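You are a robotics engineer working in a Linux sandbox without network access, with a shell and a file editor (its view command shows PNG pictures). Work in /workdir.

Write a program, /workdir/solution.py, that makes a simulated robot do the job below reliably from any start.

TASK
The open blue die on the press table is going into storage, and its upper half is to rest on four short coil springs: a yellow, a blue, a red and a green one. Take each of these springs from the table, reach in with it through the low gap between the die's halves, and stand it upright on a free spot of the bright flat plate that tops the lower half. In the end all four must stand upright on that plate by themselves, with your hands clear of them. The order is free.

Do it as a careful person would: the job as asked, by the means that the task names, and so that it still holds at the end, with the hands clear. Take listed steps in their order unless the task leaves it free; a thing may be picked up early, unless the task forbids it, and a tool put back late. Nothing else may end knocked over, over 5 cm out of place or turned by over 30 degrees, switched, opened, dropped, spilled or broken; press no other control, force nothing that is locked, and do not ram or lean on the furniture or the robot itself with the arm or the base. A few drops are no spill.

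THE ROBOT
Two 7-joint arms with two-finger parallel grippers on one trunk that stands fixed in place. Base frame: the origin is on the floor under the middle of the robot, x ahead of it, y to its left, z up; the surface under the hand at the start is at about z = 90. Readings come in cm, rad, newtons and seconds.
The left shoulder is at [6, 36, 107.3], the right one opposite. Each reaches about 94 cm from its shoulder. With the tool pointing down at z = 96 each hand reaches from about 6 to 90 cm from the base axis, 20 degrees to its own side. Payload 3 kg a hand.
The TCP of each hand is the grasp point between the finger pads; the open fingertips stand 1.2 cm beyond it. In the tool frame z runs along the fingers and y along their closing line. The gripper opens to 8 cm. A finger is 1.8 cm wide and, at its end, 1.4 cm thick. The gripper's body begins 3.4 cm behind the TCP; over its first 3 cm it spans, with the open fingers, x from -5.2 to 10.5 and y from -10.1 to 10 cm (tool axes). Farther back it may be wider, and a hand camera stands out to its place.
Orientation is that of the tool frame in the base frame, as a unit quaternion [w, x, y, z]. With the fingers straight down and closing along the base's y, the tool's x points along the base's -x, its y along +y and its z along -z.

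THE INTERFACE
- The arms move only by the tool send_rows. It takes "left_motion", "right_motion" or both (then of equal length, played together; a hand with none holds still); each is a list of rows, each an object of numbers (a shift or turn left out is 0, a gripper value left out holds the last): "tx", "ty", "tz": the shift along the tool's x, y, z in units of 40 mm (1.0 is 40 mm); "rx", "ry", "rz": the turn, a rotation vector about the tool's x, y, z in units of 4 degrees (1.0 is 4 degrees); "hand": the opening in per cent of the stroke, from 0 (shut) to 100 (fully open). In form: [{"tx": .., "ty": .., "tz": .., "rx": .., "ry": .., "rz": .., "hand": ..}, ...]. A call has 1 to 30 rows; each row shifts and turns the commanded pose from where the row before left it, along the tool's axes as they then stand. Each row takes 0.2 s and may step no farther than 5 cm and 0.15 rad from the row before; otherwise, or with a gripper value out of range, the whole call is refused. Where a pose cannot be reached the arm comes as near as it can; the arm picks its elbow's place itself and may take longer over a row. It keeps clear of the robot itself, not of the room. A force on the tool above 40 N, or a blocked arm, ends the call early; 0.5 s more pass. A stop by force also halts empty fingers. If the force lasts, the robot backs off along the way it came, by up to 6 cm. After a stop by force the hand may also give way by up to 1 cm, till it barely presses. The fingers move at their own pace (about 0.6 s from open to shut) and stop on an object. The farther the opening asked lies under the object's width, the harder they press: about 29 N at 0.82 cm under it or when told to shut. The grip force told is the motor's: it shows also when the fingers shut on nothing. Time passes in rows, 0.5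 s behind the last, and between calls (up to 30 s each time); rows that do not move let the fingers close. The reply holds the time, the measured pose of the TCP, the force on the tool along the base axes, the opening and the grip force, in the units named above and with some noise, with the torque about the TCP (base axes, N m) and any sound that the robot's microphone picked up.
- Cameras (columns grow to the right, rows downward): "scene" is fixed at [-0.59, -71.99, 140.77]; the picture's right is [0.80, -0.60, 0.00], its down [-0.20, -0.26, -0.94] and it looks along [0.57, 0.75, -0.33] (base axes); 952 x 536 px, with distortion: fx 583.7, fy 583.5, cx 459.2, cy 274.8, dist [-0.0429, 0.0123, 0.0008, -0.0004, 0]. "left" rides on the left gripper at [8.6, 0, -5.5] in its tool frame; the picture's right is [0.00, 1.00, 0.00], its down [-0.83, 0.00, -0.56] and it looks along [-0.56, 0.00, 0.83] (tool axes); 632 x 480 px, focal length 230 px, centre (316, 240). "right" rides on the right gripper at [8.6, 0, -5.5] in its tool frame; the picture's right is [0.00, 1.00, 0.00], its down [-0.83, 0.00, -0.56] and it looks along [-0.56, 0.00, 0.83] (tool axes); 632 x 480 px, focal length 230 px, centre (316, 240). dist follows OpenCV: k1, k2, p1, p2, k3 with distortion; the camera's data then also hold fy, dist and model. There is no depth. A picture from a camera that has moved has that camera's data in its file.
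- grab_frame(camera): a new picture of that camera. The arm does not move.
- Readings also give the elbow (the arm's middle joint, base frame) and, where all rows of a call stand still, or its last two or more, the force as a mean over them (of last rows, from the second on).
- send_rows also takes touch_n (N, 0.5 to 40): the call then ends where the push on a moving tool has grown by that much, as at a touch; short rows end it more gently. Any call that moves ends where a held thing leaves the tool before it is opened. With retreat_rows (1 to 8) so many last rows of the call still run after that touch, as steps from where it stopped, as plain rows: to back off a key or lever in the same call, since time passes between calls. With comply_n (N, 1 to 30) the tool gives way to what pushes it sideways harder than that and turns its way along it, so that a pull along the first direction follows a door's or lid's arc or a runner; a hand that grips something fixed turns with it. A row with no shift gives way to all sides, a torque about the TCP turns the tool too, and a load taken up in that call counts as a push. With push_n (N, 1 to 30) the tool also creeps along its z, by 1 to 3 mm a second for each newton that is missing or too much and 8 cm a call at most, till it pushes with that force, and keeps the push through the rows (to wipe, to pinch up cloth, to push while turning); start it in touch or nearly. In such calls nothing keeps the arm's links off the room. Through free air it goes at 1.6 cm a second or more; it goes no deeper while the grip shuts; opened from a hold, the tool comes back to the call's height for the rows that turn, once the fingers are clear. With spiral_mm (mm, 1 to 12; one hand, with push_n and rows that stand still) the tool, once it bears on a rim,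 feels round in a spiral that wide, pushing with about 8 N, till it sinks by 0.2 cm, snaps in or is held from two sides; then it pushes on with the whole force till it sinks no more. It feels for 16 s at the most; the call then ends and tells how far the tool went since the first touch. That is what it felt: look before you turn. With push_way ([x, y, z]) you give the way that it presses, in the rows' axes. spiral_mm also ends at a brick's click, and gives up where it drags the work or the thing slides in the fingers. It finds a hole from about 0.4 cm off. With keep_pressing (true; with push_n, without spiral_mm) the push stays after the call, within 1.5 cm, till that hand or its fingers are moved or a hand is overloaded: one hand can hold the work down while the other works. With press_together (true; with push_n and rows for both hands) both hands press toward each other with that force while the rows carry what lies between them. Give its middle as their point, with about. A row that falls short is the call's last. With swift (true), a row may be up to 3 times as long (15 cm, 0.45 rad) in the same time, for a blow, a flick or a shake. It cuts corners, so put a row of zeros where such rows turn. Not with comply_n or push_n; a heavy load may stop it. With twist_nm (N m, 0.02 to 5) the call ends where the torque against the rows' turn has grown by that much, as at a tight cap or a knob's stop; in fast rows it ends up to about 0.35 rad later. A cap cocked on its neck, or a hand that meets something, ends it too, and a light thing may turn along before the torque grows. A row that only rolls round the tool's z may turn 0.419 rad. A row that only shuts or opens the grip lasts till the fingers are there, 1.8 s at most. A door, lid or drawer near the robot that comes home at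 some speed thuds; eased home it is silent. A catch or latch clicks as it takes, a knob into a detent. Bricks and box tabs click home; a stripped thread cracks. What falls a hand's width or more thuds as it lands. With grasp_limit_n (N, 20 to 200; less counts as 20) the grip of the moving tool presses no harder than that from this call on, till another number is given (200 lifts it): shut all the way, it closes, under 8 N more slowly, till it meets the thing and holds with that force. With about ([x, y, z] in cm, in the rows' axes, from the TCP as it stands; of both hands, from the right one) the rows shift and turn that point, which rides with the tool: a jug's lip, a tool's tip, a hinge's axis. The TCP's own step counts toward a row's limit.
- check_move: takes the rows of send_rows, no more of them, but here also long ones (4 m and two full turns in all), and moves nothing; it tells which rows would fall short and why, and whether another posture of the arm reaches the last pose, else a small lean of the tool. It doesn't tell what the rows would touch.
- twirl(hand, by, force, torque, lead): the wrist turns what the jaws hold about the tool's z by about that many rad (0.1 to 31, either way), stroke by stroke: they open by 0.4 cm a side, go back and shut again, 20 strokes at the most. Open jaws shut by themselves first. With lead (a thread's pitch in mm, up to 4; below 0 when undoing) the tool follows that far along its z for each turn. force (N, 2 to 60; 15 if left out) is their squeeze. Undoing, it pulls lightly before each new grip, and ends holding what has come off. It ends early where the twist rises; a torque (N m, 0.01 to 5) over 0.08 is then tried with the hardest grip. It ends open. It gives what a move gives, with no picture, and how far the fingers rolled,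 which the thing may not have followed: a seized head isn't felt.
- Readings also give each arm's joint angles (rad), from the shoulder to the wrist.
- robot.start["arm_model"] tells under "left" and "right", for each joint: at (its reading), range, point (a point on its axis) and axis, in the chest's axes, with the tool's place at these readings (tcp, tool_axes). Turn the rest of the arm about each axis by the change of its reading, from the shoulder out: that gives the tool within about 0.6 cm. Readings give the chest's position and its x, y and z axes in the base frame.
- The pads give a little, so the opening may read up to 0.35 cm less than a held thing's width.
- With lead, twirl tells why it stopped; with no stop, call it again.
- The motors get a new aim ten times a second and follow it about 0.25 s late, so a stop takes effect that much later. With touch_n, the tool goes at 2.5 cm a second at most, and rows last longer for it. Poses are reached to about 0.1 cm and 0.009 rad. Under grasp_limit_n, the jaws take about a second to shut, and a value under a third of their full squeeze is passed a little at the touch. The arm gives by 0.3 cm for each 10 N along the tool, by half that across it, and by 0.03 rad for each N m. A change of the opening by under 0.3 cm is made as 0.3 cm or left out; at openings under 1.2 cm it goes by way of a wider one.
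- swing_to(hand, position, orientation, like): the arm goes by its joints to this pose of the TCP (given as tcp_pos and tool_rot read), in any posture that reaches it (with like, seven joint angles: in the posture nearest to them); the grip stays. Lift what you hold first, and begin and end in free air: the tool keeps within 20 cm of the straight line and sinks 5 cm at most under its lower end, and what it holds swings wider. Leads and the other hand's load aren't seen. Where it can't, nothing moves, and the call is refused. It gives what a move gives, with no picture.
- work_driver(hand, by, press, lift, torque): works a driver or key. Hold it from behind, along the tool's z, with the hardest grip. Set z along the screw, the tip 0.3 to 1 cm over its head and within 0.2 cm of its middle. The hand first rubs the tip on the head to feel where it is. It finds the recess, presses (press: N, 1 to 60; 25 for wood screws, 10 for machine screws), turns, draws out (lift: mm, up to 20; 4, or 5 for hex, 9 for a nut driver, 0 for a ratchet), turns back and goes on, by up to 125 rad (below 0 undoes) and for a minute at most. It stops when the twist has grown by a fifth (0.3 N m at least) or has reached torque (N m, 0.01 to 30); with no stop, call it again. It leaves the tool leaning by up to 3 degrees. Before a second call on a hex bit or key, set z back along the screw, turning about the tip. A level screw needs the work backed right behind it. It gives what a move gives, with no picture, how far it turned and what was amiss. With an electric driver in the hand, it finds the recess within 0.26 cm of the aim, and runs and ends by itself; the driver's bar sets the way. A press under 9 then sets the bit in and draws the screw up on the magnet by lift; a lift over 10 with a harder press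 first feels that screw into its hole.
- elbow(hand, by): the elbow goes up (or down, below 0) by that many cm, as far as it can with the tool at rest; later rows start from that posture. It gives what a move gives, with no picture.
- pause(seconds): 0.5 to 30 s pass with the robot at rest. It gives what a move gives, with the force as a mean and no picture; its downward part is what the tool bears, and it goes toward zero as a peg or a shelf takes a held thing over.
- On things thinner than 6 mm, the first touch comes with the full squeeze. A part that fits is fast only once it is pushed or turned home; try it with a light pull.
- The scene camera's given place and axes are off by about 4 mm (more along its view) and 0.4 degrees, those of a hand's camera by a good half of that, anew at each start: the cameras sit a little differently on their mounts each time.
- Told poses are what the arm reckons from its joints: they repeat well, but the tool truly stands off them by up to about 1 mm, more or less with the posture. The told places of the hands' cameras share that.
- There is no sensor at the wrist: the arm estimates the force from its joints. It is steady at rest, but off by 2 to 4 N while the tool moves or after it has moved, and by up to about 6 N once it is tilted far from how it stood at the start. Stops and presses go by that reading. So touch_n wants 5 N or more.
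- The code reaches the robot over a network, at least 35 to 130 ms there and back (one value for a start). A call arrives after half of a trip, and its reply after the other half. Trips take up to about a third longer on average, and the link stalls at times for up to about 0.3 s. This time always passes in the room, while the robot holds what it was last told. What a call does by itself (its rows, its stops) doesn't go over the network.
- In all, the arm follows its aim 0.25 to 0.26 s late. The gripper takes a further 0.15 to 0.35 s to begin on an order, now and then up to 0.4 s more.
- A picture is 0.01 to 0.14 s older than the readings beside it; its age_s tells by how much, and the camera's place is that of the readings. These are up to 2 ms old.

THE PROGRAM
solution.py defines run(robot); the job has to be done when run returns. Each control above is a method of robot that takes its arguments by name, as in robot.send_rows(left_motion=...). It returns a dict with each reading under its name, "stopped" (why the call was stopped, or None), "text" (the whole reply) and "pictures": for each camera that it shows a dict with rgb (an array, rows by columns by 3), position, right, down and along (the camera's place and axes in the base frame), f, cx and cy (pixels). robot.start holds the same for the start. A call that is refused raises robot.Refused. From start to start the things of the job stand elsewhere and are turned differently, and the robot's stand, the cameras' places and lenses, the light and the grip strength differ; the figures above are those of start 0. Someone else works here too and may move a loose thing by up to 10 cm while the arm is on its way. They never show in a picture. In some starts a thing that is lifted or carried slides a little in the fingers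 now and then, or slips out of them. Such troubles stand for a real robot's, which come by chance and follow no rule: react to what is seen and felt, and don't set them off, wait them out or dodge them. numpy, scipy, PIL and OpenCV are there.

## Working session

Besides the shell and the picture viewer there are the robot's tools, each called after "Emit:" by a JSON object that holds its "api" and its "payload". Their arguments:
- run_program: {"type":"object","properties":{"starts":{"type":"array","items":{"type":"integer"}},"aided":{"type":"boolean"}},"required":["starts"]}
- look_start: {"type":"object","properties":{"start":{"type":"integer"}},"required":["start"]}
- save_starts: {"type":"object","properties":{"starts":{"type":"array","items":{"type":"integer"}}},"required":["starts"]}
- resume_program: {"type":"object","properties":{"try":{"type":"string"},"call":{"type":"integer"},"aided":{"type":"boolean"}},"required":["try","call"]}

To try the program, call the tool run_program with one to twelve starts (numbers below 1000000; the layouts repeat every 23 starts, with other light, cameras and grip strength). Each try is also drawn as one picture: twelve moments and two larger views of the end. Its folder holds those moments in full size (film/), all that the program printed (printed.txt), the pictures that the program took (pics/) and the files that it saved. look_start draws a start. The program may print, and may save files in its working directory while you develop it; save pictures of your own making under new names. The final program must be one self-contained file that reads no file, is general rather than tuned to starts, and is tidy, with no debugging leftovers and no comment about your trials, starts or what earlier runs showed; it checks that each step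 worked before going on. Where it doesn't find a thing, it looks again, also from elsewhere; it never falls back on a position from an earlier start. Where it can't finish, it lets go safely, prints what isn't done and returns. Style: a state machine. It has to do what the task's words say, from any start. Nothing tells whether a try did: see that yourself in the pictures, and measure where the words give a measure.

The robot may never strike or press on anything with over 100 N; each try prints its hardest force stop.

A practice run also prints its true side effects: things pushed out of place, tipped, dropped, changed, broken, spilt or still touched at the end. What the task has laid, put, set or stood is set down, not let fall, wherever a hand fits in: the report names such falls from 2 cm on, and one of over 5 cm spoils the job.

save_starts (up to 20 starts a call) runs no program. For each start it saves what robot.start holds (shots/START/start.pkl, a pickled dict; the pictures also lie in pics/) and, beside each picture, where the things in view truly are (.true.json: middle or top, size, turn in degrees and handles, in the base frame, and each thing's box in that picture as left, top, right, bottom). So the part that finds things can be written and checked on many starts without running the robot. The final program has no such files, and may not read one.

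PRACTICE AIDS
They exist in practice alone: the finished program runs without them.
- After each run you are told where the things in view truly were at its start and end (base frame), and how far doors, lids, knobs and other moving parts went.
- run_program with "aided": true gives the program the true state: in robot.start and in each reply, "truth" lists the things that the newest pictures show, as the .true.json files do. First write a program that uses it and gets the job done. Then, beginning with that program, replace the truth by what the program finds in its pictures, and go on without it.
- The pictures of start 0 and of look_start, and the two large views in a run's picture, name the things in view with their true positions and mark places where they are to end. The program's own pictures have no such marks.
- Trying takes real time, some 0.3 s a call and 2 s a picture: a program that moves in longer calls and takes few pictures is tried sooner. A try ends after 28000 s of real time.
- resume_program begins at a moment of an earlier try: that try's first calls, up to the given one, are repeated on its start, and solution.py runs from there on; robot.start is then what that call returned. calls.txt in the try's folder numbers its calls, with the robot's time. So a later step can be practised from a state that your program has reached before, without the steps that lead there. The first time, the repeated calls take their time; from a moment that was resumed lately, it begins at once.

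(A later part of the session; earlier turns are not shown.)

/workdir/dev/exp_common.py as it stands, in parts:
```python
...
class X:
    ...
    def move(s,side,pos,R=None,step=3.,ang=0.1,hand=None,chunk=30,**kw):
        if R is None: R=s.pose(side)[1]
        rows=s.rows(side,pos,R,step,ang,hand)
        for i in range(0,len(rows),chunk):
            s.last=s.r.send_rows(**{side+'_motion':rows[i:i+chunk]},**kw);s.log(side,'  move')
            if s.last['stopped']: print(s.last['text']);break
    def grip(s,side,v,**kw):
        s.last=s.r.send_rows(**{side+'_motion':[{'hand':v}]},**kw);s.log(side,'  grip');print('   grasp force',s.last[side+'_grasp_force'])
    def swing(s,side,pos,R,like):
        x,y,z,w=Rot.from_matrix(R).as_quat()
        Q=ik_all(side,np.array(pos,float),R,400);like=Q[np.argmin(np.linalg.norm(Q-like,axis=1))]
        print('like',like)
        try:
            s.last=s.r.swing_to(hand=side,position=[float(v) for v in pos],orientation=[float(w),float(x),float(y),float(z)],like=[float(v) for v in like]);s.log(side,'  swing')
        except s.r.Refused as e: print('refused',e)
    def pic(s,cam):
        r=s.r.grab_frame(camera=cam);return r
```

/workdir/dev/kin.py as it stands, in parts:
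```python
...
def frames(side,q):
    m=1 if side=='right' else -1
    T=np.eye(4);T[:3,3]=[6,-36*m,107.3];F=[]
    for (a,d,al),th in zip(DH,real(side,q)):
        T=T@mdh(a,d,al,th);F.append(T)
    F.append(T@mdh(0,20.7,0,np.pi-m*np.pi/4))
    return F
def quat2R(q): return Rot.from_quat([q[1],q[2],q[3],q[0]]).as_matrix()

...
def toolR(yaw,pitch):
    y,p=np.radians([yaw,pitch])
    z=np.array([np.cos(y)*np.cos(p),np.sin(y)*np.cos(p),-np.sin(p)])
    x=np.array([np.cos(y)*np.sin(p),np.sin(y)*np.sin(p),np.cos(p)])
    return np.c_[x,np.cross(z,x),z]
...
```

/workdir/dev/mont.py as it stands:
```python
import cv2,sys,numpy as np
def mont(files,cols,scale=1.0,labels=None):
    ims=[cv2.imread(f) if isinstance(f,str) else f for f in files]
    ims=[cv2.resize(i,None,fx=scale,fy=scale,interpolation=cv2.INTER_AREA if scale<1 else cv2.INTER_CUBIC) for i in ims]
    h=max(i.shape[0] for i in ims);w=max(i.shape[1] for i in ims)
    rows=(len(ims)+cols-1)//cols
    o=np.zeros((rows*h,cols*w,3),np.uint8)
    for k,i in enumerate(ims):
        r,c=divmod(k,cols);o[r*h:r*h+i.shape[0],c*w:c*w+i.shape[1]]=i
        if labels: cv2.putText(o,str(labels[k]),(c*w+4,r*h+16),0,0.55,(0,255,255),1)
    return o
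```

Emit:
{"api": "run_program", "payload": {"starts": [0], "aided": true}}

```text
start 0: the program ran to its end; ended at 42 s after 42 calls; force stops 0; side effects: none; picture: runs/003_start0/film.png
truly, at the start (base frame, cm): short die spring middle [43.9, 21.8, 93.2], turned 24.0 degrees; die nest top [83.0, 3.0, 111.0], turned -90.0 degrees; short die spring middle [44.3, -29.2, 93.2], turned -148.0 degrees; short die spring middle [42.7, 7.5, 93.2], turned 71.0 degrees; short die spring middle [44.3, -11.0, 93.2], turned 127.0 degrees; die lifter pad middle [83.0, 3.0, 110.4], slid to -0.0 (shut 0.0, open 5.2)
truly, at the end (base frame, cm): short die spring middle [50.2, 26.9, 93.2], turned 21.0 degrees; die nest top [83.0, 3.0, 111.0], turned -90.0 degrees; short die spring middle [44.3, -29.2, 93.2], turned -148.0 degrees; short die spring middle [42.7, 7.5, 93.2], turned 71.0 degrees; short die spring middle [44.3, -11.0, 93.2], turned 127.0 degrees; small step block middle [59.0, -54.4, 91.7], turned -65.0 degrees; clamp nut middle [75.0, -37.4, 94.6], turned -90.0 degrees; rear die strap middle [75.0, -39.0, 92.8], turned -90.0 degrees; rear heel block middle [75.0, -45.5, 90.9], turned -90.0 degrees
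truly, parts that move: die lifter pad slides from 0 (shut) to 52 (open) mm: -0 at the start, -0 to -0 on the way, -0 at the end
03 116.55] yaw 0.0 pitch 30.0 q [-0.43  0.7   1.68  1.99 -1.8   1.38 -1.39] el [27.31, -36.81, 132.09] F [-0.3, 2.7, 0.6] w 8.0 None []
  move right t=27.2 [ 57.6   10.05 116.24] yaw -0.1 pitch 30.0 q [-0.38  0.74  1.58  1.89 -1.85  1.33 -1.44] el [28.81, -36.09, 130.61] F [-0.6, 2.8, 1.9] w 8.0 None []
  move right t=28.0 [ 59.95  10.01 116.  ] yaw -0.1 pitch 30.0 q [-0.34  0.76  1.52  1.84 -1.86  1.3  -1.47] el [29.5, -35.7, 130.0] F [0.0, 4.6, 0.8] w 8.0 None []
every row is in reach
  move right t=29.9 [ 48.15   9.94 116.96] yaw 0.0 pitch 29.9 q [-0.48  0.67  1.78  2.08 -1.75  1.43 -1.34] el [25.88, -37.3, 133.21] F [-0.3, 2.4, 1.6] w 8.0 None []
elbow right t=31.0 [ 48.1    9.96 117.01] yaw 0.0 pitch 30.0 q [-0.41  0.9   1.83  2.09 -1.9   1.63 -1.38] el [30.61, -38.0, 128.7] F [-0.1, 3.4, 1.7] w 8.0 None []
  move right t=31.8 [ 48.03  10.01 117.11] yaw 0.0 pitch 30.0 q [-0.41  0.89  1.83  2.09 -1.89  1.63 -1.38] el [30.51, -37.89, 128.82] F [-0.1, 3.5, 1.2] w 8.0 None []
  move right t=32.8 [ 48.     4.42 117.07] yaw 0.2 pitch 30.0 q [-0.62  0.95  1.96  2.25 -1.9   1.62 -1.4 ] el [30.01, -43.58, 128.22] F [1.0, 3.3, -0.2] w 8.0 None []
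  move right t=33.7 [ 47.99  -1.13 117.07] yaw 0.2 pitch 29.9 q [-0.81  1.03  2.06  2.39 -1.91  1.62 -1.43] el [28.72, -49.08, 126.8] F [0.7, 3.1, 0.6] w 8.0 None []
  move right t=34.7 [ 48.01  -6.64 117.03] yaw 0.2 pitch 29.9 q [-0.98  1.14  2.14  2.51 -1.92  1.6  -1.49] el [26.71, -54.4, 124.51] F [-0.2, 3.5, -0.5] w 8.0 None []
  move right t=35.7 [ 47.91 -12.23 117.04] yaw 0.1 pitch 29.9 q [-1.16  1.26  2.2   2.62 -1.93  1.58 -1.58] el [23.59, -59.49, 121.59] F [1.1, 4.7, -0.2] w 8.0 None []
  move right t=36.4 [ 47.94 -15.05 117.02] yaw 0.0 pitch 29.9 q [-1.24  1.32  2.22  2.67 -1.93  1.55 -1.63] el [21.6, -61.7, 120.1] F [-0.5, 3.4, 0.2] w 8.0 None []
  move right t=37.4 [ 45.64 -19.   113.29] yaw -5.5 pitch 29.7 q [-1.37  1.37  2.22  2.82 -1.95  1.61 -1.55] el [18.5, -64.1, 118.39] F [0.7, 2.8, 0.6] w 8.0 None []
  move right t=39.0 [ 43.36 -23.03 109.56] yaw -11.5 pitch 30.1 q [-1.82  1.08  2.41  2.92 -1.78  1.24 -1.37] el [5.31, -61.51, 127.71] F [-0.1, 3.1, 1.0] w 8.0 None []
  move right t=41.1 [ 41.16 -26.98 105.89] yaw -16.9 pitch 30.1 q [-2.48  0.88  2.85  3.04 -1.66  0.78 -1.23] el [-7.7, -49.69, 133.58] F [-0.9, 3.1, 0.1] w 8.0 None []
  move right t=41.9 [ 41.19 -27.01 105.9 ] yaw -16.9 pitch 30.1 q [-2.48  0.87  2.85  3.03 -1.66  0.78 -1.23] el [-7.6, -49.7, 133.61] F [-1.0, 2.2, -0.1] w 8.0 None []
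```

```bash
cd /workdir; ls runs/003_start0 runs/003_start0/pics; head -c 9000 runs/003_start0/printed.txt; head -20 runs/003_start0/calls.txt
```

```text
runs/003_start0:
calls.txt
film
film.png
pics
printed.txt
solution.py

runs/003_start0/pics:
000_left.json
000_left.png
000_right.json
000_right.png
000_scene.json
000_scene.png
007_right.json
007_right.png
008_scene.json
008_scene.png
017_right.json
017_right.png
018_scene.json
018_scene.png
029_right.json
029_right.png
030_scene.json
030_scene.png
031_left.json
031_left.png
047_scene.json
047_scene.png
  move left t=1.6 [ 43.47  27.38 134.72] yaw -90.1 pitch 89.9 q [ 0.27 -0.45 -0.03  1.81 -0.01  1.78  0.24] el [0.07, 37.91, 139.41] F [0.9, -0.3, -1.9] w 8.0 None []
  move left t=3.1 [ 35.68  40.16 134.85] yaw -90.1 pitch 89.9 q [ 0.2  -0.7  -0.18  1.97 -0.12  1.86  0.02] el [-7.6, 40.29, 136.71] F [-0.3, -0.7, 0.1] w 8.0 None []
  move left t=4.7 [ 27.96  52.92 134.98] yaw -90.1 pitch 89.8 q [ 0.15 -0.85 -0.37  1.98 -0.3   1.96 -0.21] el [-12.02, 41.79, 133.92] F [0.2, -0.2, 0.3] w 8.0 None []
  move left t=5.7 [ 24.91  57.9  135.  ] yaw -90.1 pitch 89.8 q [ 0.15 -0.89 -0.46  1.96 -0.38  1.99 -0.31] el [-13.0, 42.61, 133.01] F [-0.6, -1.1, -0.8] w 8.0 None []
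t: 5.7
left_tcp_pos: [24.91, 57.9, 135.0]
left_tool_rot: [0.0, 0.002, 1.0, -0.002]
left_ft_force: [-0.6, -1.1, -0.8]
left_torque: [0.16, 0.14, -0.14]
left_gripper_width: 8.0
left_grasp_force: 0.1
left_joint angles: [0.155, -0.885, -0.457, 1.955, -0.38, 1.991, -0.312]
left_elbow: [-13.0, 42.61, 133.01]
right_tcp_pos: [38.57, -13.96, 141.41]
right_tool_rot: [0.001, 0.0, 1.0, 0.001]
right_ft_force: [1.4, 0.9, -0.2]
right_torque: [-0.21, 0.02, -0.12]
right_gripper_width: 8.0
right_grasp_force: 0.0
right_joint angles: [0.401, -0.318, 0.138, 1.496, 0.047, 1.958, 0.55]
right_elbow: [3.6, -35.81, 139.91]
left joints allow a turn about the tool's z of: [6.283, -4.189]
chest position: [0.03, -0.04, 107.3]
chest axes: [[1.0, 0.0, -0.0001], [0.0, 1.0, 0.0004], [0.0001, -0.0004, 1.0]]
like [-0.77  0.98  2.2   2.35 -1.77  1.71 -1.44]
  swing right t=10.3 [ 43.05  -0.03 122.  ] yaw 0.0 pitch 30.0 q [-0.8   0.95  2.21  2.35 -1.75  1.68 -1.43] el [26.7, -47.79, 129.63] F [0.4, 3.6, 0.2] w 8.0 None []
t: 10.3
left_tcp_pos: [24.93, 57.91, 134.98]
left_tool_rot: [-0.001, 0.001, 1.0, 0.0]
left_ft_force: [0.5, -0.6, -0.6]
left_torque: [0.2, 0.2, -0.15]
left_gripper_width: 8.0
left_grasp_force: 0.0
left_joint angles: [0.154, -0.885, -0.456, 1.955, -0.382, 1.991, -0.311]
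left_elbow: [-13.0, 42.6, 133.11]
right_tcp_pos: [43.05, -0.03, 122.0]
right_tool_rot: [0.0, 0.866, 0.0, 0.5]
right_ft_force: [0.4, 3.6, 0.2]
right_torque: [-0.24, -0.17, -0.54]
right_gripper_width: 8.0
right_grasp_force: 0.1
right_joint angles: [-0.801, 0.953, 2.211, 2.354, -1.749, 1.681, -1.433]
right_elbow: [26.7, -47.79, 129.63]
chest position: [0.01, -0.01, 107.3]
chest axes: [[1.0, 0.0, 0.0], [0.0, 1.0, 0.0], [0.0, 0.0, 1.0]]
taken dict_keys(['stopped', 'text', 'taken', 'truth', 'pictures'])
  move right t=12.2 [ 41.45   4.79 119.37] yaw 0.0 pitch 30.0 q [-0.66  0.84  2.09  2.29 -1.73  1.66 -1.33] el [26.81, -43.0, 131.51] F [0.2, 3.0, -0.6] w 8.0 None []
  move right t=13.3 [ 39.88   9.62 116.71] yaw -0.1 pitch 30.0 q [-0.46  0.75  1.94  2.21 -1.72  1.64 -1.25] el [26.69, -37.69, 132.52] F [1.2, 3.8, 1.4] w 8.0 None []
  move right t=14.5 [ 38.29  14.5  114.01] yaw -0.1 pitch 30.0 q [-0.23  0.68  1.75  2.1  -1.71  1.63 -1.19] el [26.21, -32.3, 132.68] F [-0.6, 2.6, 0.9] w 8.0 None []
  move right t=15.6 [ 36.79  19.31 111.29] yaw -0.1 pitch 30.0 q [ 0.04  0.7   1.54  1.98 -1.73  1.64 -1.15] el [26.19, -27.0, 131.39] F [-0.7, 4.5, 0.5] w 8.0 None []
  move right t=16.5 [ 35.93  21.8  109.95] yaw -0.1 pitch 30.0 q [ 0.17  0.72  1.45  1.91 -1.74  1.66 -1.13] el [25.99, -24.31, 130.28] F [-0.5, 3.0, 1.0] w 8.0 None []
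  move right t=18.2 [ 35.43  21.86 104.5 ] yaw 0.0 pitch 30.0 q [ 0.22  0.78  1.38  1.95 -1.8   1.66 -1.04] el [27.11, -22.99, 128.6] F [1.2, 4.8, 1.1] w 8.0 None []
  move right t=19.4 [35.   21.87 98.99] yaw -0.1 pitch 30.0 q [ 0.28  0.84  1.29  1.97 -1.85  1.66 -0.96] el [28.02, -21.5, 126.6] F [0.6, 3.9, 1.2] w 8.0 None []
  move right t=20.5 [ 39.    21.88 101.49] yaw 0.0 pitch 30.1 q [ 0.21  0.83  1.3   1.93 -1.87  1.6  -1.05] el [28.48, -22.99, 127.01] F [0.3, 4.3, 1.6] w 8.0 None []
  move right t=21.5 [ 43.01  21.79 103.99] yaw -0.1 pitch 30.1 q [ 0.17  0.81  1.3   1.87 -1.87  1.54 -1.12] el [28.7, -24.1, 127.6] F [-0.2, 3.2, 0.4] w 8.0 None []
  move right t=22.6 [ 44.49  18.41 107.67] yaw 0.0 pitch 30.0 q [-0.01  0.74  1.42  1.95 -1.83  1.51 -1.17] el [28.18, -27.98, 129.79] F [-0.6, 2.4, 1.5] w 8.0 None []
  move right t=23.6 [ 45.86  15.08 111.46] yaw 0.2 pitch 30.0 q [-0.2   0.68  1.56  2.02 -1.78  1.47 -1.23] el [27.2, -31.8, 131.69] F [1.2, 3.8, 1.1] w 8.0 None []
  move right t=24.5 [ 47.26  11.67 115.15] yaw 0.2 pitch 30.1 q [-0.39  0.67  1.71  2.06 -1.76  1.44 -1.3 ] el [26.31, -35.6, 132.9] F [0.6, 4.6, 0.6] w 8.0 None []
  move right t=25.3 [ 47.96   9.97 116.96] yaw 0.1 pitch 30.1 q [-0.48  0.67  1.78  2.08 -1.74  1.43 -1.33] el [25.89, -37.41, 133.2] F [-0.1, 2.8, 1.8] w 8.0 None []
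  move right t=26.3 [ 52.8   10.03 116.55] yaw 0.0 pitch 30.0 q [-0.43  0.7   1.68  1.99 -1.8   1.38 -1.39] el [27.31, -36.81, 132.09] F [-0.3, 2.7, 0.6] w 8.0 None []
  move right t=27.2 [ 57.6   10.05 116.24] yaw -0.1 pitch 30.0 q [-0.38  0.74  1.58  1.89 -1.85  1.33 -1.44] el [28.81, -36.09, 130.61] F [-0.6, 2.8, 1.9] w 8.0 None []
  move right t=28.0 [ 59.95  10.01 116.  ] yaw -0.1 pitch 30.0 q [-0.34  0.76  1.52  1.84 -1.86  1.3  -1.47] el [29.5, -35.7, 130.0] F [0.0, 4.6, 0.8] w 8.0 None []
every row is in reach
  move right t=29.9 [ 48.15   9.94 116.96] yaw 0.0 pitch 29.9 q [-0.48  0.67  1.78  2.08 -1.75  1.43 -1.34] el [25.88, -37.3, 133.21] F [-0.3, 2.4, 1.6] w 8.0 None []
elbow right t=31.0 [ 48.1    9.96 117.01] yaw 0.0 pitch 30.0 q [-0.41  0.9   1.83  2.09 -1.9   1.63 -1.38] el [30.61, -38.0, 128.7] F [-0.1, 3.4, 1.7] w 8.0 None []
  move right t=31.8 [ 48.03  10.01 117.11] yaw 0.0 pitch 30.0 q [-0.41  0.89  1.83  2.09 -1.89  1.63 -1.38] el [30.51, -37.89, 128.82] F [-0.1, 3.5, 1.2] w 8.0 None []
  move right t=32.8 [ 48.     4.42 117.07] yaw 0.2 pitch 30.0 q [-0.62  0.95  1.96  2.25 -1.9   1.62 -1.4 ] el [30.01, -43.58, 128.22] F [1.0, 3.3, -0.2] w 8.0 None []
  move right t=33.7 [ 47.99  -1.13 117.07] yaw 0.2 pitch 29.9 q [-0.81  1.03  2.06  2.39 -1.91  1.62 -1.43] el [28.72, -49.08, 126.8] F [0.7, 3.1, 0.6] w 8.0 None []
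  move right t=34.7 [ 48.01  -6.64 117.03] yaw 0.2 pitch 29.9 q [-0.98  1.14  2.14  2.51 -1.92  1.6  -1.49] el [26.71, -54.4, 124.51] F [-0.2, 3.5, -0.5] w 8.0 None []
  move right t=35.7 [ 47.91 -12.23 117.04] yaw 0.1 pitch 29.9 q [-1.16  1.26  2.2   2.62 -1.93  1.58 -1.58] el [23.59, -59.49, 121.59] F [1.1, 4.7, -0.2] w 8.0 None []
  move right t=36.4 [ 47.94 -15.05 117.02] yaw 0.0 pitch 29.9 q [-1.24  1.32  2.22  2.67 -1.93  1.55 -1.63] el [21.6, -61.7, 120.1] F [-0.5, 3.4, 0.2] w 8.0 None []
  move right t=37.4 [ 45.64 -19.   113.29] yaw -5.5 pitch 29.7 q [-1.37  1.37  2.22  2.82 -1.95  1.61 -1.55] el [18.5, -64.1, 118.39] F [0.7, 2.8, 0.6] w 8.0 None []
  move right t=39.0 [ 43.36 -23.03 109.56] yaw -11.5 pitch 30.1 q [-1.82  1.08  2.41  2.92 -1.78  1.24 -1.37] el [5.31, -61.51, 127.71] F [-0.1, 3.1, 1.0] w 8.0 None []
  move right t=41.1 [ 41.16 -26.98 105.89] yaw -16.9 pitch 30.1 q [-2.48  0.88  2.85  3.04 -1.66  0.78 -1.23] el [-7.7, -49.69, 133.58] F [-0.9, 3.1, 0.1] w 8.0 None []
  move right t=41.9 [ 41.19 -27.01 105.9 ] yaw -16.9 pitch 30.1 q [-2.48  0.87  2.85  3.03 -1.66  0.78 -1.23] el [-7.6, -49.7, 133.61] F [-1.0, 2.2, -0.1] w 8.0 None []
1 1.6 s send_rows
2 3.1 s send_rows
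3 4.7 s send_rows
4 5.7 s send_rows
5 10.3 s swing_to
6 10.4 s grab_frame
7 10.5 s grab_frame
8 12.2 s send_rows
9 13.3 s send_rows
10 14.5 s send_rows
11 15.6 s send_rows
12 16.5 s send_rows
13 18.2 s send_rows
14 19.4 s send_rows
15 19.4 s grab_frame
16 19.5 s grab_frame
17 20.5 s send_rows
18 21.5 s send_rows
19 22.6 s send_rows
20 23.6 s send_rows
```

View /workdir/runs/003_start0/film.png

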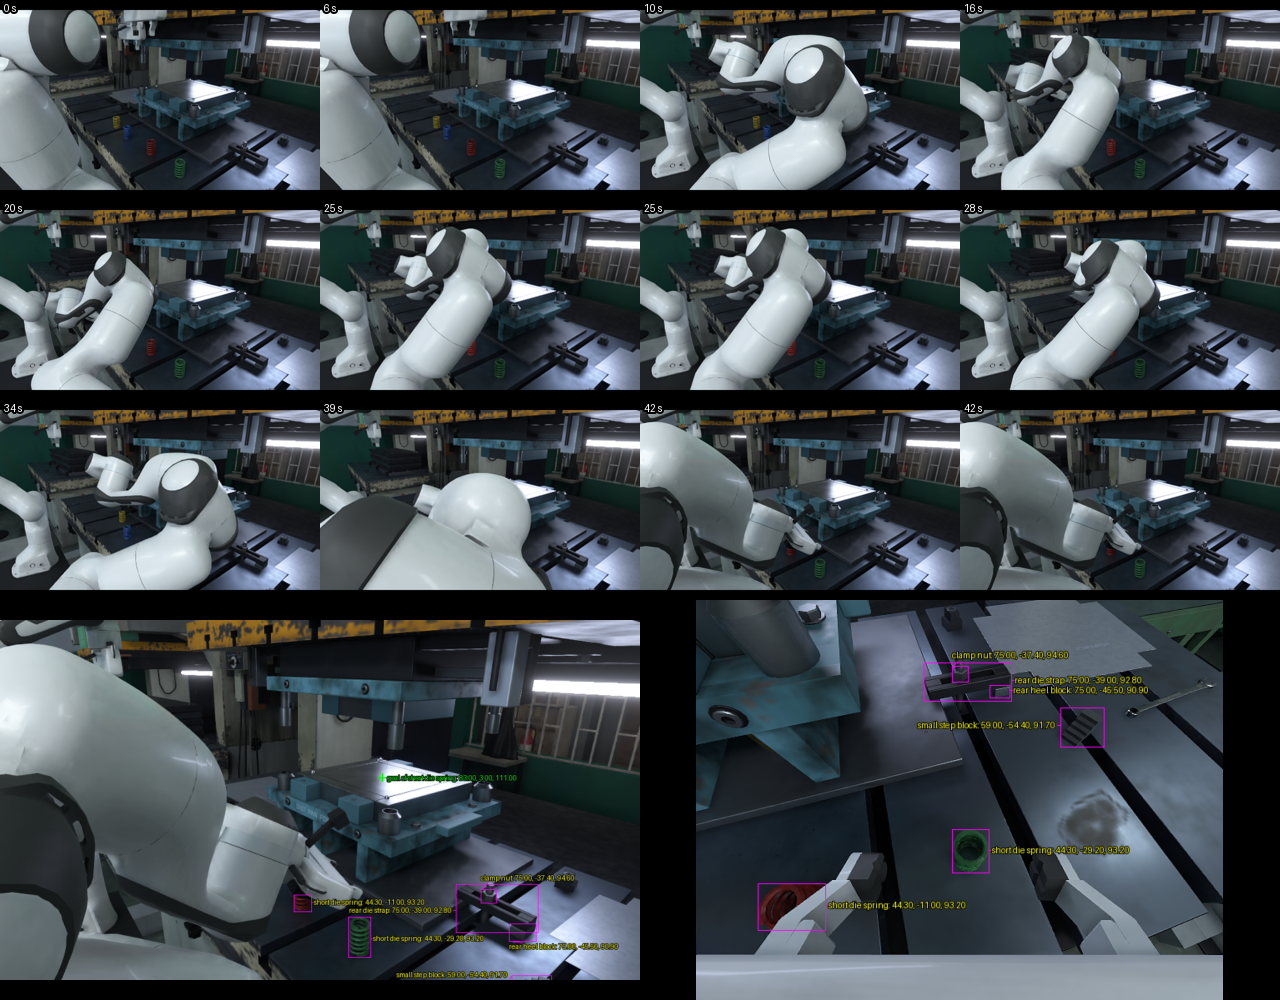

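```bash
cd /workdir; python3 -c "
import sys; sys.path.insert(0,'dev')
from mont import *
d='runs/003_start0/pics/'
cv2.imwrite('dev/a.png',mont([d+f for f in ('007_right.png','017_right.png','029_right.png','031_left.png')],2,1.4))
"
cat >> dev/kin.py <<'E'
def jac(side,q):
    F=frames(side,q);m=1 if side=='right' else -1
    sg=np.array([m,1,m,-1,m,-1,m]);p=F[-1][:3,3]
    Z=np.array([f[:3,2] for f in F[:7]])*sg[:,None];O=np.array([f[:3,3] for f in F[:7]])
    return F[-1],np.vstack([np.cross(Z,p-O).T,Z.T])
def track(side,q,pos,R,step=1.):
    q=np.array(q,float);T=frames(side,q)[-1];p0,R0=T[:3,3],T[:3,:3]
    rv=Rot.from_matrix(R0.T@R).as_rotvec();pos=np.array(pos,float)
    n=max(1,int(np.ceil(max(np.linalg.norm(pos-p0)/step,np.linalg.norm(rv)/(0.04*step)))))
    out=[]
    for i in range(1,n+1):
        pi,Ri=p0+(pos-p0)*i/n,R0@Rot.from_rotvec(rv*i/n).as_matrix()
        for _ in range(2):
            T,J=jac(side,q);e=np.r_[pi-T[:3,3],Rot.from_matrix(Ri@T[:3,:3].T).as_rotvec()]
            q=q+np.linalg.pinv(J)@e
        out.append(q)
    return np.array(out)
E
cat > /tmp/t.py <<'E'
import sys; sys.path.insert(0,'/workdir/dev')
from kin import *
np.set_printoptions(precision=2,suppress=True,linewidth=200)
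q=[-0.801, 0.953, 2.211, 2.354, -1.749, 1.681, -1.433]
for p in [(36,21.8,110),(35,21.8,99),(43,21.8,104),(48,10,117),(60,10,116),(48,10,117)]:
    q=track('right',q,p,toolR(0,30))[-1];print(p,q)
q=[-0.41,0.89,1.83,2.09,-1.89,1.63,-1.38]
q=track('right',q,(48,-15,117),toolR(0,30))[-1];print(q)
q=track('right',q,(45.64,-19,113.3),toolR(-5.5,30))[-1];print(q)
q=track('right',q,(43.36,-23,109.6),toolR(-11.5,30))[-1];print(q)
q=[0.347, -0.094, 0.086, 1.463, 0.009, 1.775, 0.431]
print(track('left',q,(25,58,135),quat2R([0,0,1,0]))[-1])
E
python3 /tmp/t.py
```

```text
(36, 21.8, 110) [ 0.16  0.73  1.46  1.91 -1.75  1.67 -1.13]
(35, 21.8, 99) [ 0.27  0.84  1.29  1.97 -1.86  1.65 -0.96]
(43, 21.8, 104) [ 0.16  0.82  1.31  1.87 -1.88  1.55 -1.13]
(48, 10, 117) [-0.48  0.67  1.78  2.08 -1.75  1.44 -1.34]
(60, 10, 116) [-0.35  0.77  1.53  1.84 -1.87  1.31 -1.47]
(48, 10, 117) [-0.48  0.67  1.78  2.08 -1.74  1.44 -1.34]
[-1.24  1.31  2.22  2.67 -1.93  1.55 -1.63]
[-1.37  1.37  2.22  2.81 -1.94  1.6  -1.55]
[-1.5   1.42  2.21  2.95 -1.95  1.65 -1.48]
[ 0.15 -0.88 -0.46  1.95 -0.38  1.99 -0.31]
```

View /workdir/dev/a.png

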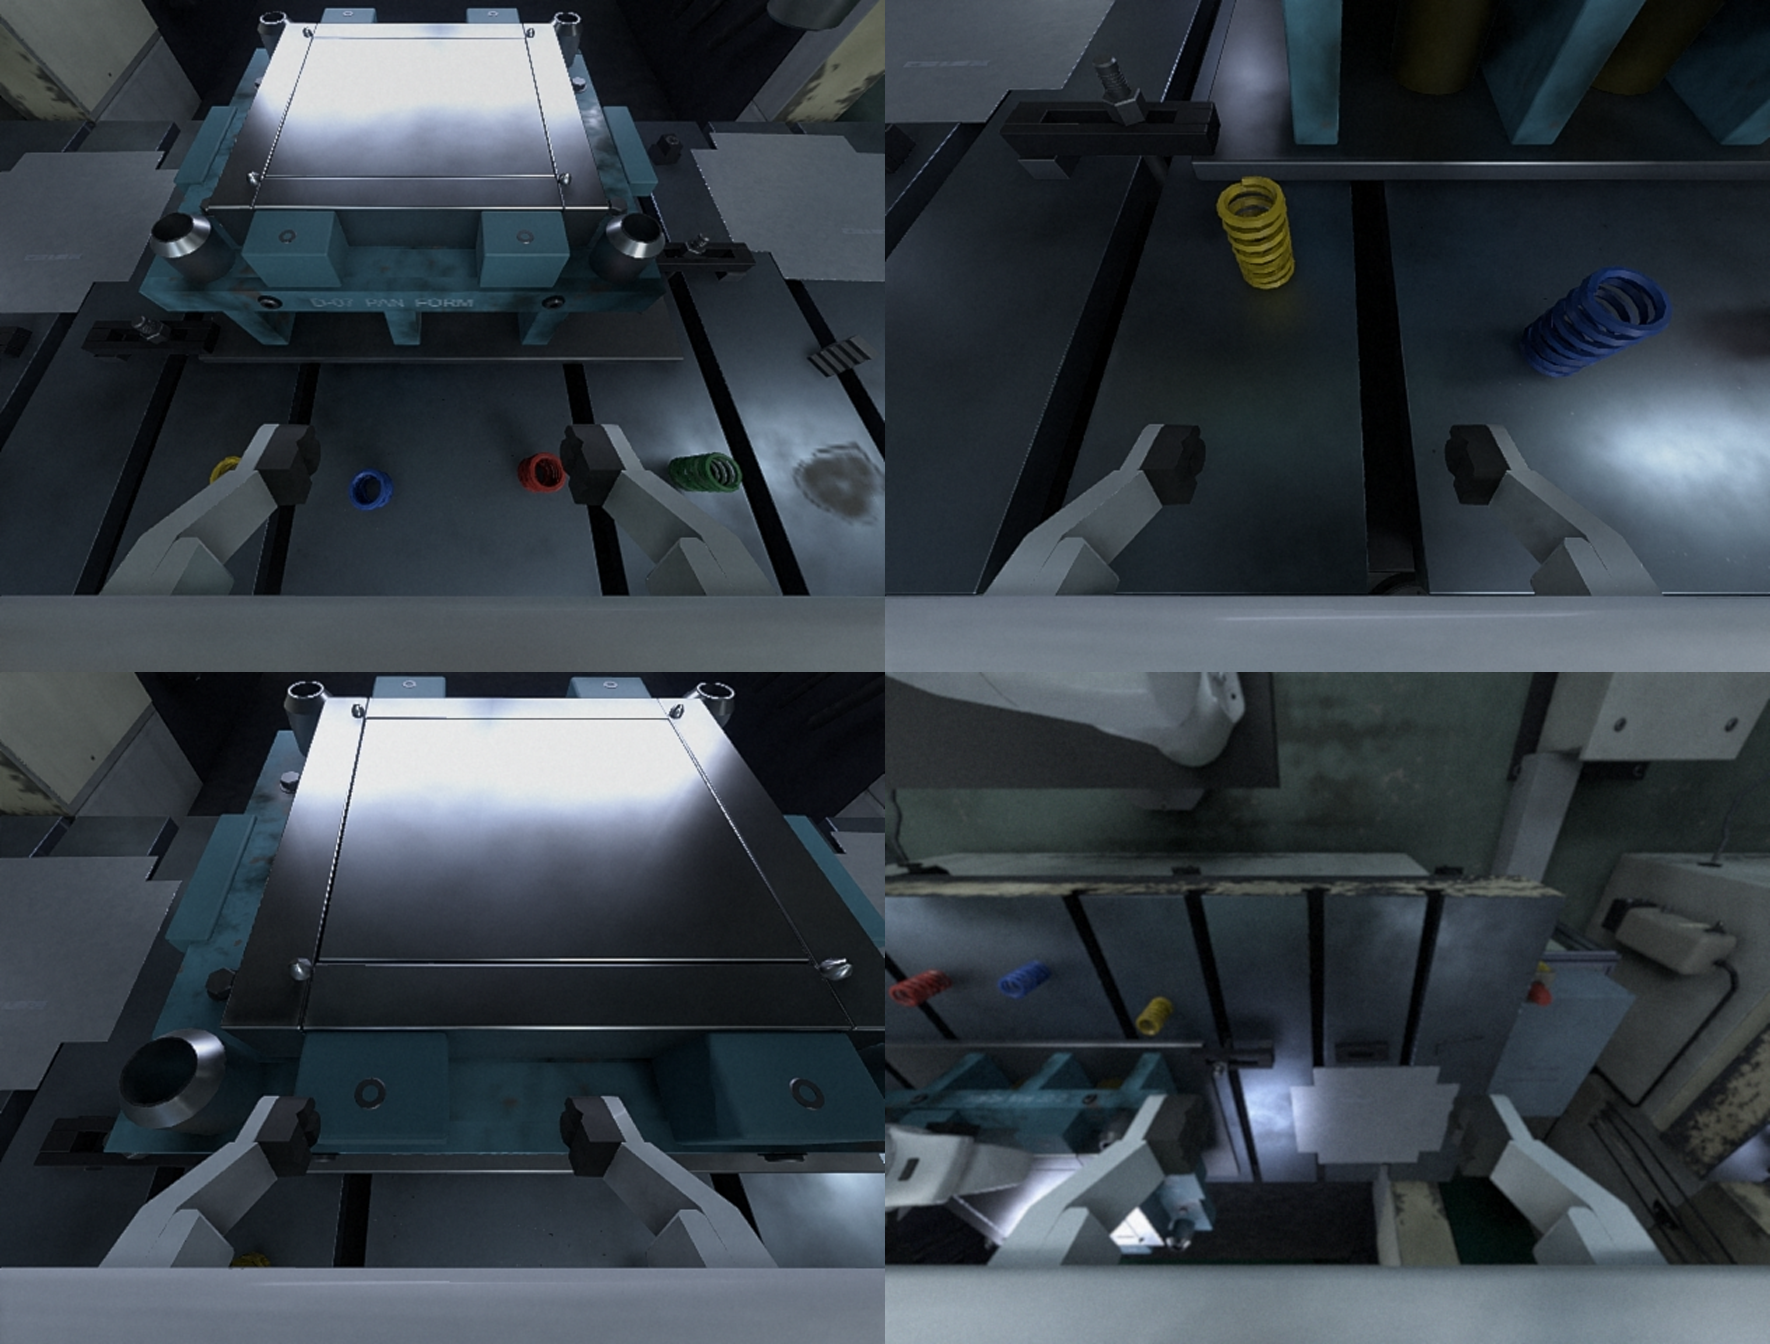

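```bash
cd /workdir; cat > dev/exp.py <<'E'

def springs(r):
    return sorted([t for t in r['truth'] if t['name']=='short die spring'],key=lambda t:-t['centre'][1])
def run(robot):
    x=X(robot)
    x.move('left',(25,58,135))
    x.swing('right',(43,8,120),toolR(0,30),[-0.5,0.75,1.6,2.1,-1.85,1.6,-1.2])
    for pitch in (30,24,36):
        R=toolR(0,pitch)
        x.move('right',(58,10,114.6),R)
        x.move('right',(76,10,114.6),R,touch_n=8)
        print('UP');x.move('right',(76,10,118),R,step=0.15,touch_n=6)
        x.move('right',(76,10,114.6),R)
        print('DOWN');x.move('right',(76,10,111.5),R,step=0.15,touch_n=6)
        x.move('right',(76,10,114.6),R)
        x.move('right',(58,10,114.6),R)
    R=toolR(0,30)
    x.move('right',(45,10,116),R)
    x.move('right',(35,21.8,104),R)
    r=x.pic('right');print(springs(r))
    c=np.array(springs(r)[0]['centre']);g=np.array([c[0]-0.3,c[1],93.4])
    x.move('right',g-7*R[:,2],R)
    r=x.pic('right');print(springs(r))
    c=np.array(springs(r)[0]['centre']);g=np.array([c[0]-0.3,c[1],93.4])
    x.move('right',g-7*R[:,2],R)
    x.move('right',g,R,step=1.5)
    r=x.pic('right');print(springs(r))
    x.grip('right',0)
    r=x.pic('right');print(springs(r))
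    x.move('right',g+[0,0,3],R,step=1.5)
    r=x.pic('right');print(springs(r))
    x.move('right',(g[0],g[1],115.2),R)
    x.move('right',(58,10.5,115.2),R)
    r=x.pic('right');print(springs(r))
    x.move('right',(80,10.5,115.0),R,touch_n=8)
    r=x.pic('right');print(springs(r));x.pic('scene')
    x.move('right',(80,10.5,113.8),R,step=0.1,touch_n=5)
    r=x.pic('right');print(springs(r))
    x.grip('right',75)
    r=x.pic('right');print(springs(r))
    x.move('right',(70,10.5,115),R)
    r=x.pic('right');print(springs(r))
    x.move('right',(55,10.5,115),R)
    r=x.pic('right');print(springs(r))
E
cat dev/kin.py dev/exp_common.py dev/exp.py > solution.py
```

```text
(no output)
```

Emit:
{"api": "run_program", "payload": {"starts": [0], "aided": true}}

```text
start 0: the program ran to its end; ended at 95 s after 49 calls; force stops 0; side effects: none; picture: runs/004_start0/film.png
truly, at the start (base frame, cm): short die spring middle [43.9, 21.8, 93.2], turned 24.0 degrees; die nest top [83.0, 3.0, 111.0], turned -90.0 degrees; short die spring middle [44.3, -29.2, 93.2], turned -148.0 degrees; short die spring middle [42.7, 7.5, 93.2], turned 71.0 degrees; short die spring middle [44.3, -11.0, 93.2], turned 127.0 degrees; die lifter pad middle [83.0, 3.0, 110.4], slid to -0.0 (shut 0.0, open 5.2)
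truly, at the end (base frame, cm): short die spring middle [80.2, 10.5, 114.2], turned 23.0 degrees; die nest top [83.0, 3.0, 111.0], turned -90.0 degrees; short die spring middle [44.3, -29.2, 93.2], turned -148.0 degrees; short die spring middle [42.7, 7.5, 93.2], turned 71.0 degrees; short die spring middle [44.3, -11.0, 93.2], turned 127.0 degrees; die lifter pad middle [83.0, 3.0, 110.4], slid to -0.0 (shut 0.0, open 5.2); clamp nut middle [61.2, 37.2, 94.6], turned -90.0 degrees; front die strap middle [61.2, 39.0, 92.8], turned -90.0 degrees; front heel block middle [61.2, 45.5, 90.9], turned -90.0 degrees
truly, parts that move: die lifter pad slides from 0 (shut) to 52 (open) mm: -0 at the start, -0 to -0 on the way, -0 at the end
0, 'foot_top_z': [90.0, 96.4]}, {'name': 'short die spring', 'centre': [44.3, -11.0, 93.2], 'size': [3.9, 3.9, 6.4], 'yaw': 127.0, 'tilt': 0, 'foot_top_z': [90.0, 96.4]}, {'name': 'short die spring', 'centre': [44.3, -29.2, 93.2], 'size': [3.9, 3.9, 6.4], 'yaw': -148.0, 'tilt': 0, 'foot_top_z': [90.0, 96.4]}]
  grip right t=91.3 [ 79.97  10.52 114.48] yaw 0.4 pitch 29.9 q [ 0.06  1.02  1.13  1.08 -1.89  1.02 -1.81] el [34.29, -26.9, 120.79] F [0.0, 3.7, 0.2] w 5.99 None []
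   grasp force 0.1
[{'name': 'short die spring', 'centre': [80.2, 10.5, 114.2], 'size': [3.9, 3.9, 6.4], 'yaw': 23.0, 'tilt': 0, 'foot_top_z': [111.0, 117.4]}, {'name': 'short die spring', 'centre': [42.7, 7.5, 93.2], 'size': [3.9, 3.9, 6.4], 'yaw': 71.0, 'tilt': 0, 'foot_top_z': [90.0, 96.4]}, {'name': 'short die spring', 'centre': [44.3, -11.0, 93.2], 'size': [3.9, 3.9, 6.4], 'yaw': 127.0, 'tilt': 0, 'foot_top_z': [90.0, 96.4]}, {'name': 'short die spring', 'centre': [44.3, -29.2, 93.2], 'size': [3.9, 3.9, 6.4], 'yaw': -148.0, 'tilt': 0, 'foot_top_z': [90.0, 96.4]}]
  move right t=92.9 [ 70.05  10.49 114.98] yaw -0.2 pitch 29.9 q [-0.13  0.78  1.21  1.52 -1.83  1.1  -1.58] el [31.1, -31.41, 127.6] F [0.7, 3.6, 1.4] w 5.99 None []
[{'name': 'short die spring', 'centre': [80.2, 10.5, 114.2], 'size': [3.9, 3.9, 6.4], 'yaw': 23.0, 'tilt': 0, 'foot_top_z': [111.0, 117.4]}, {'name': 'short die spring', 'centre': [42.7, 7.5, 93.2], 'size': [3.9, 3.9, 6.4], 'yaw': 71.0, 'tilt': 0, 'foot_top_z': [90.0, 96.4]}, {'name': 'short die spring', 'centre': [44.3, -11.0, 93.2], 'size': [3.9, 3.9, 6.4], 'yaw': 127.0, 'tilt': 0, 'foot_top_z': [90.0, 96.4]}, {'name': 'short die spring', 'centre': [44.3, -29.2, 93.2], 'size': [3.9, 3.9, 6.4], 'yaw': -148.0, 'tilt': 0, 'foot_top_z': [90.0, 96.4]}]
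  move right t=94.8 [ 55.    10.47 115.01] yaw -0.1 pitch 30.1 q [-0.36  0.49  1.46  1.94 -1.68  1.16 -1.35] el [23.7, -33.82, 134.71] F [0.8, 4.5, 0.9] w 5.99 None []
[{'name': 'short die spring', 'centre': [80.2, 10.5, 114.2], 'size': [3.9, 3.9, 6.4], 'yaw': 23.0, 'tilt': 0, 'foot_top_z': [111.0, 117.4]}, {'name': 'short die spring', 'centre': [42.7, 7.5, 93.2], 'size': [3.9, 3.9, 6.4], 'yaw': 71.0, 'tilt': 0, 'foot_top_z': [90.0, 96.4]}, {'name': 'short die spring', 'centre': [44.3, -11.0, 93.2], 'size': [3.9, 3.9, 6.4], 'yaw': 127.0, 'tilt': 0, 'foot_top_z': [90.0, 96.4]}, {'name': 'short die spring', 'centre': [44.3, -29.2, 93.2], 'size': [3.9, 3.9, 6.4], 'yaw': -148.0, 'tilt': 0, 'foot_top_z': [90.0, 96.4]}]
```

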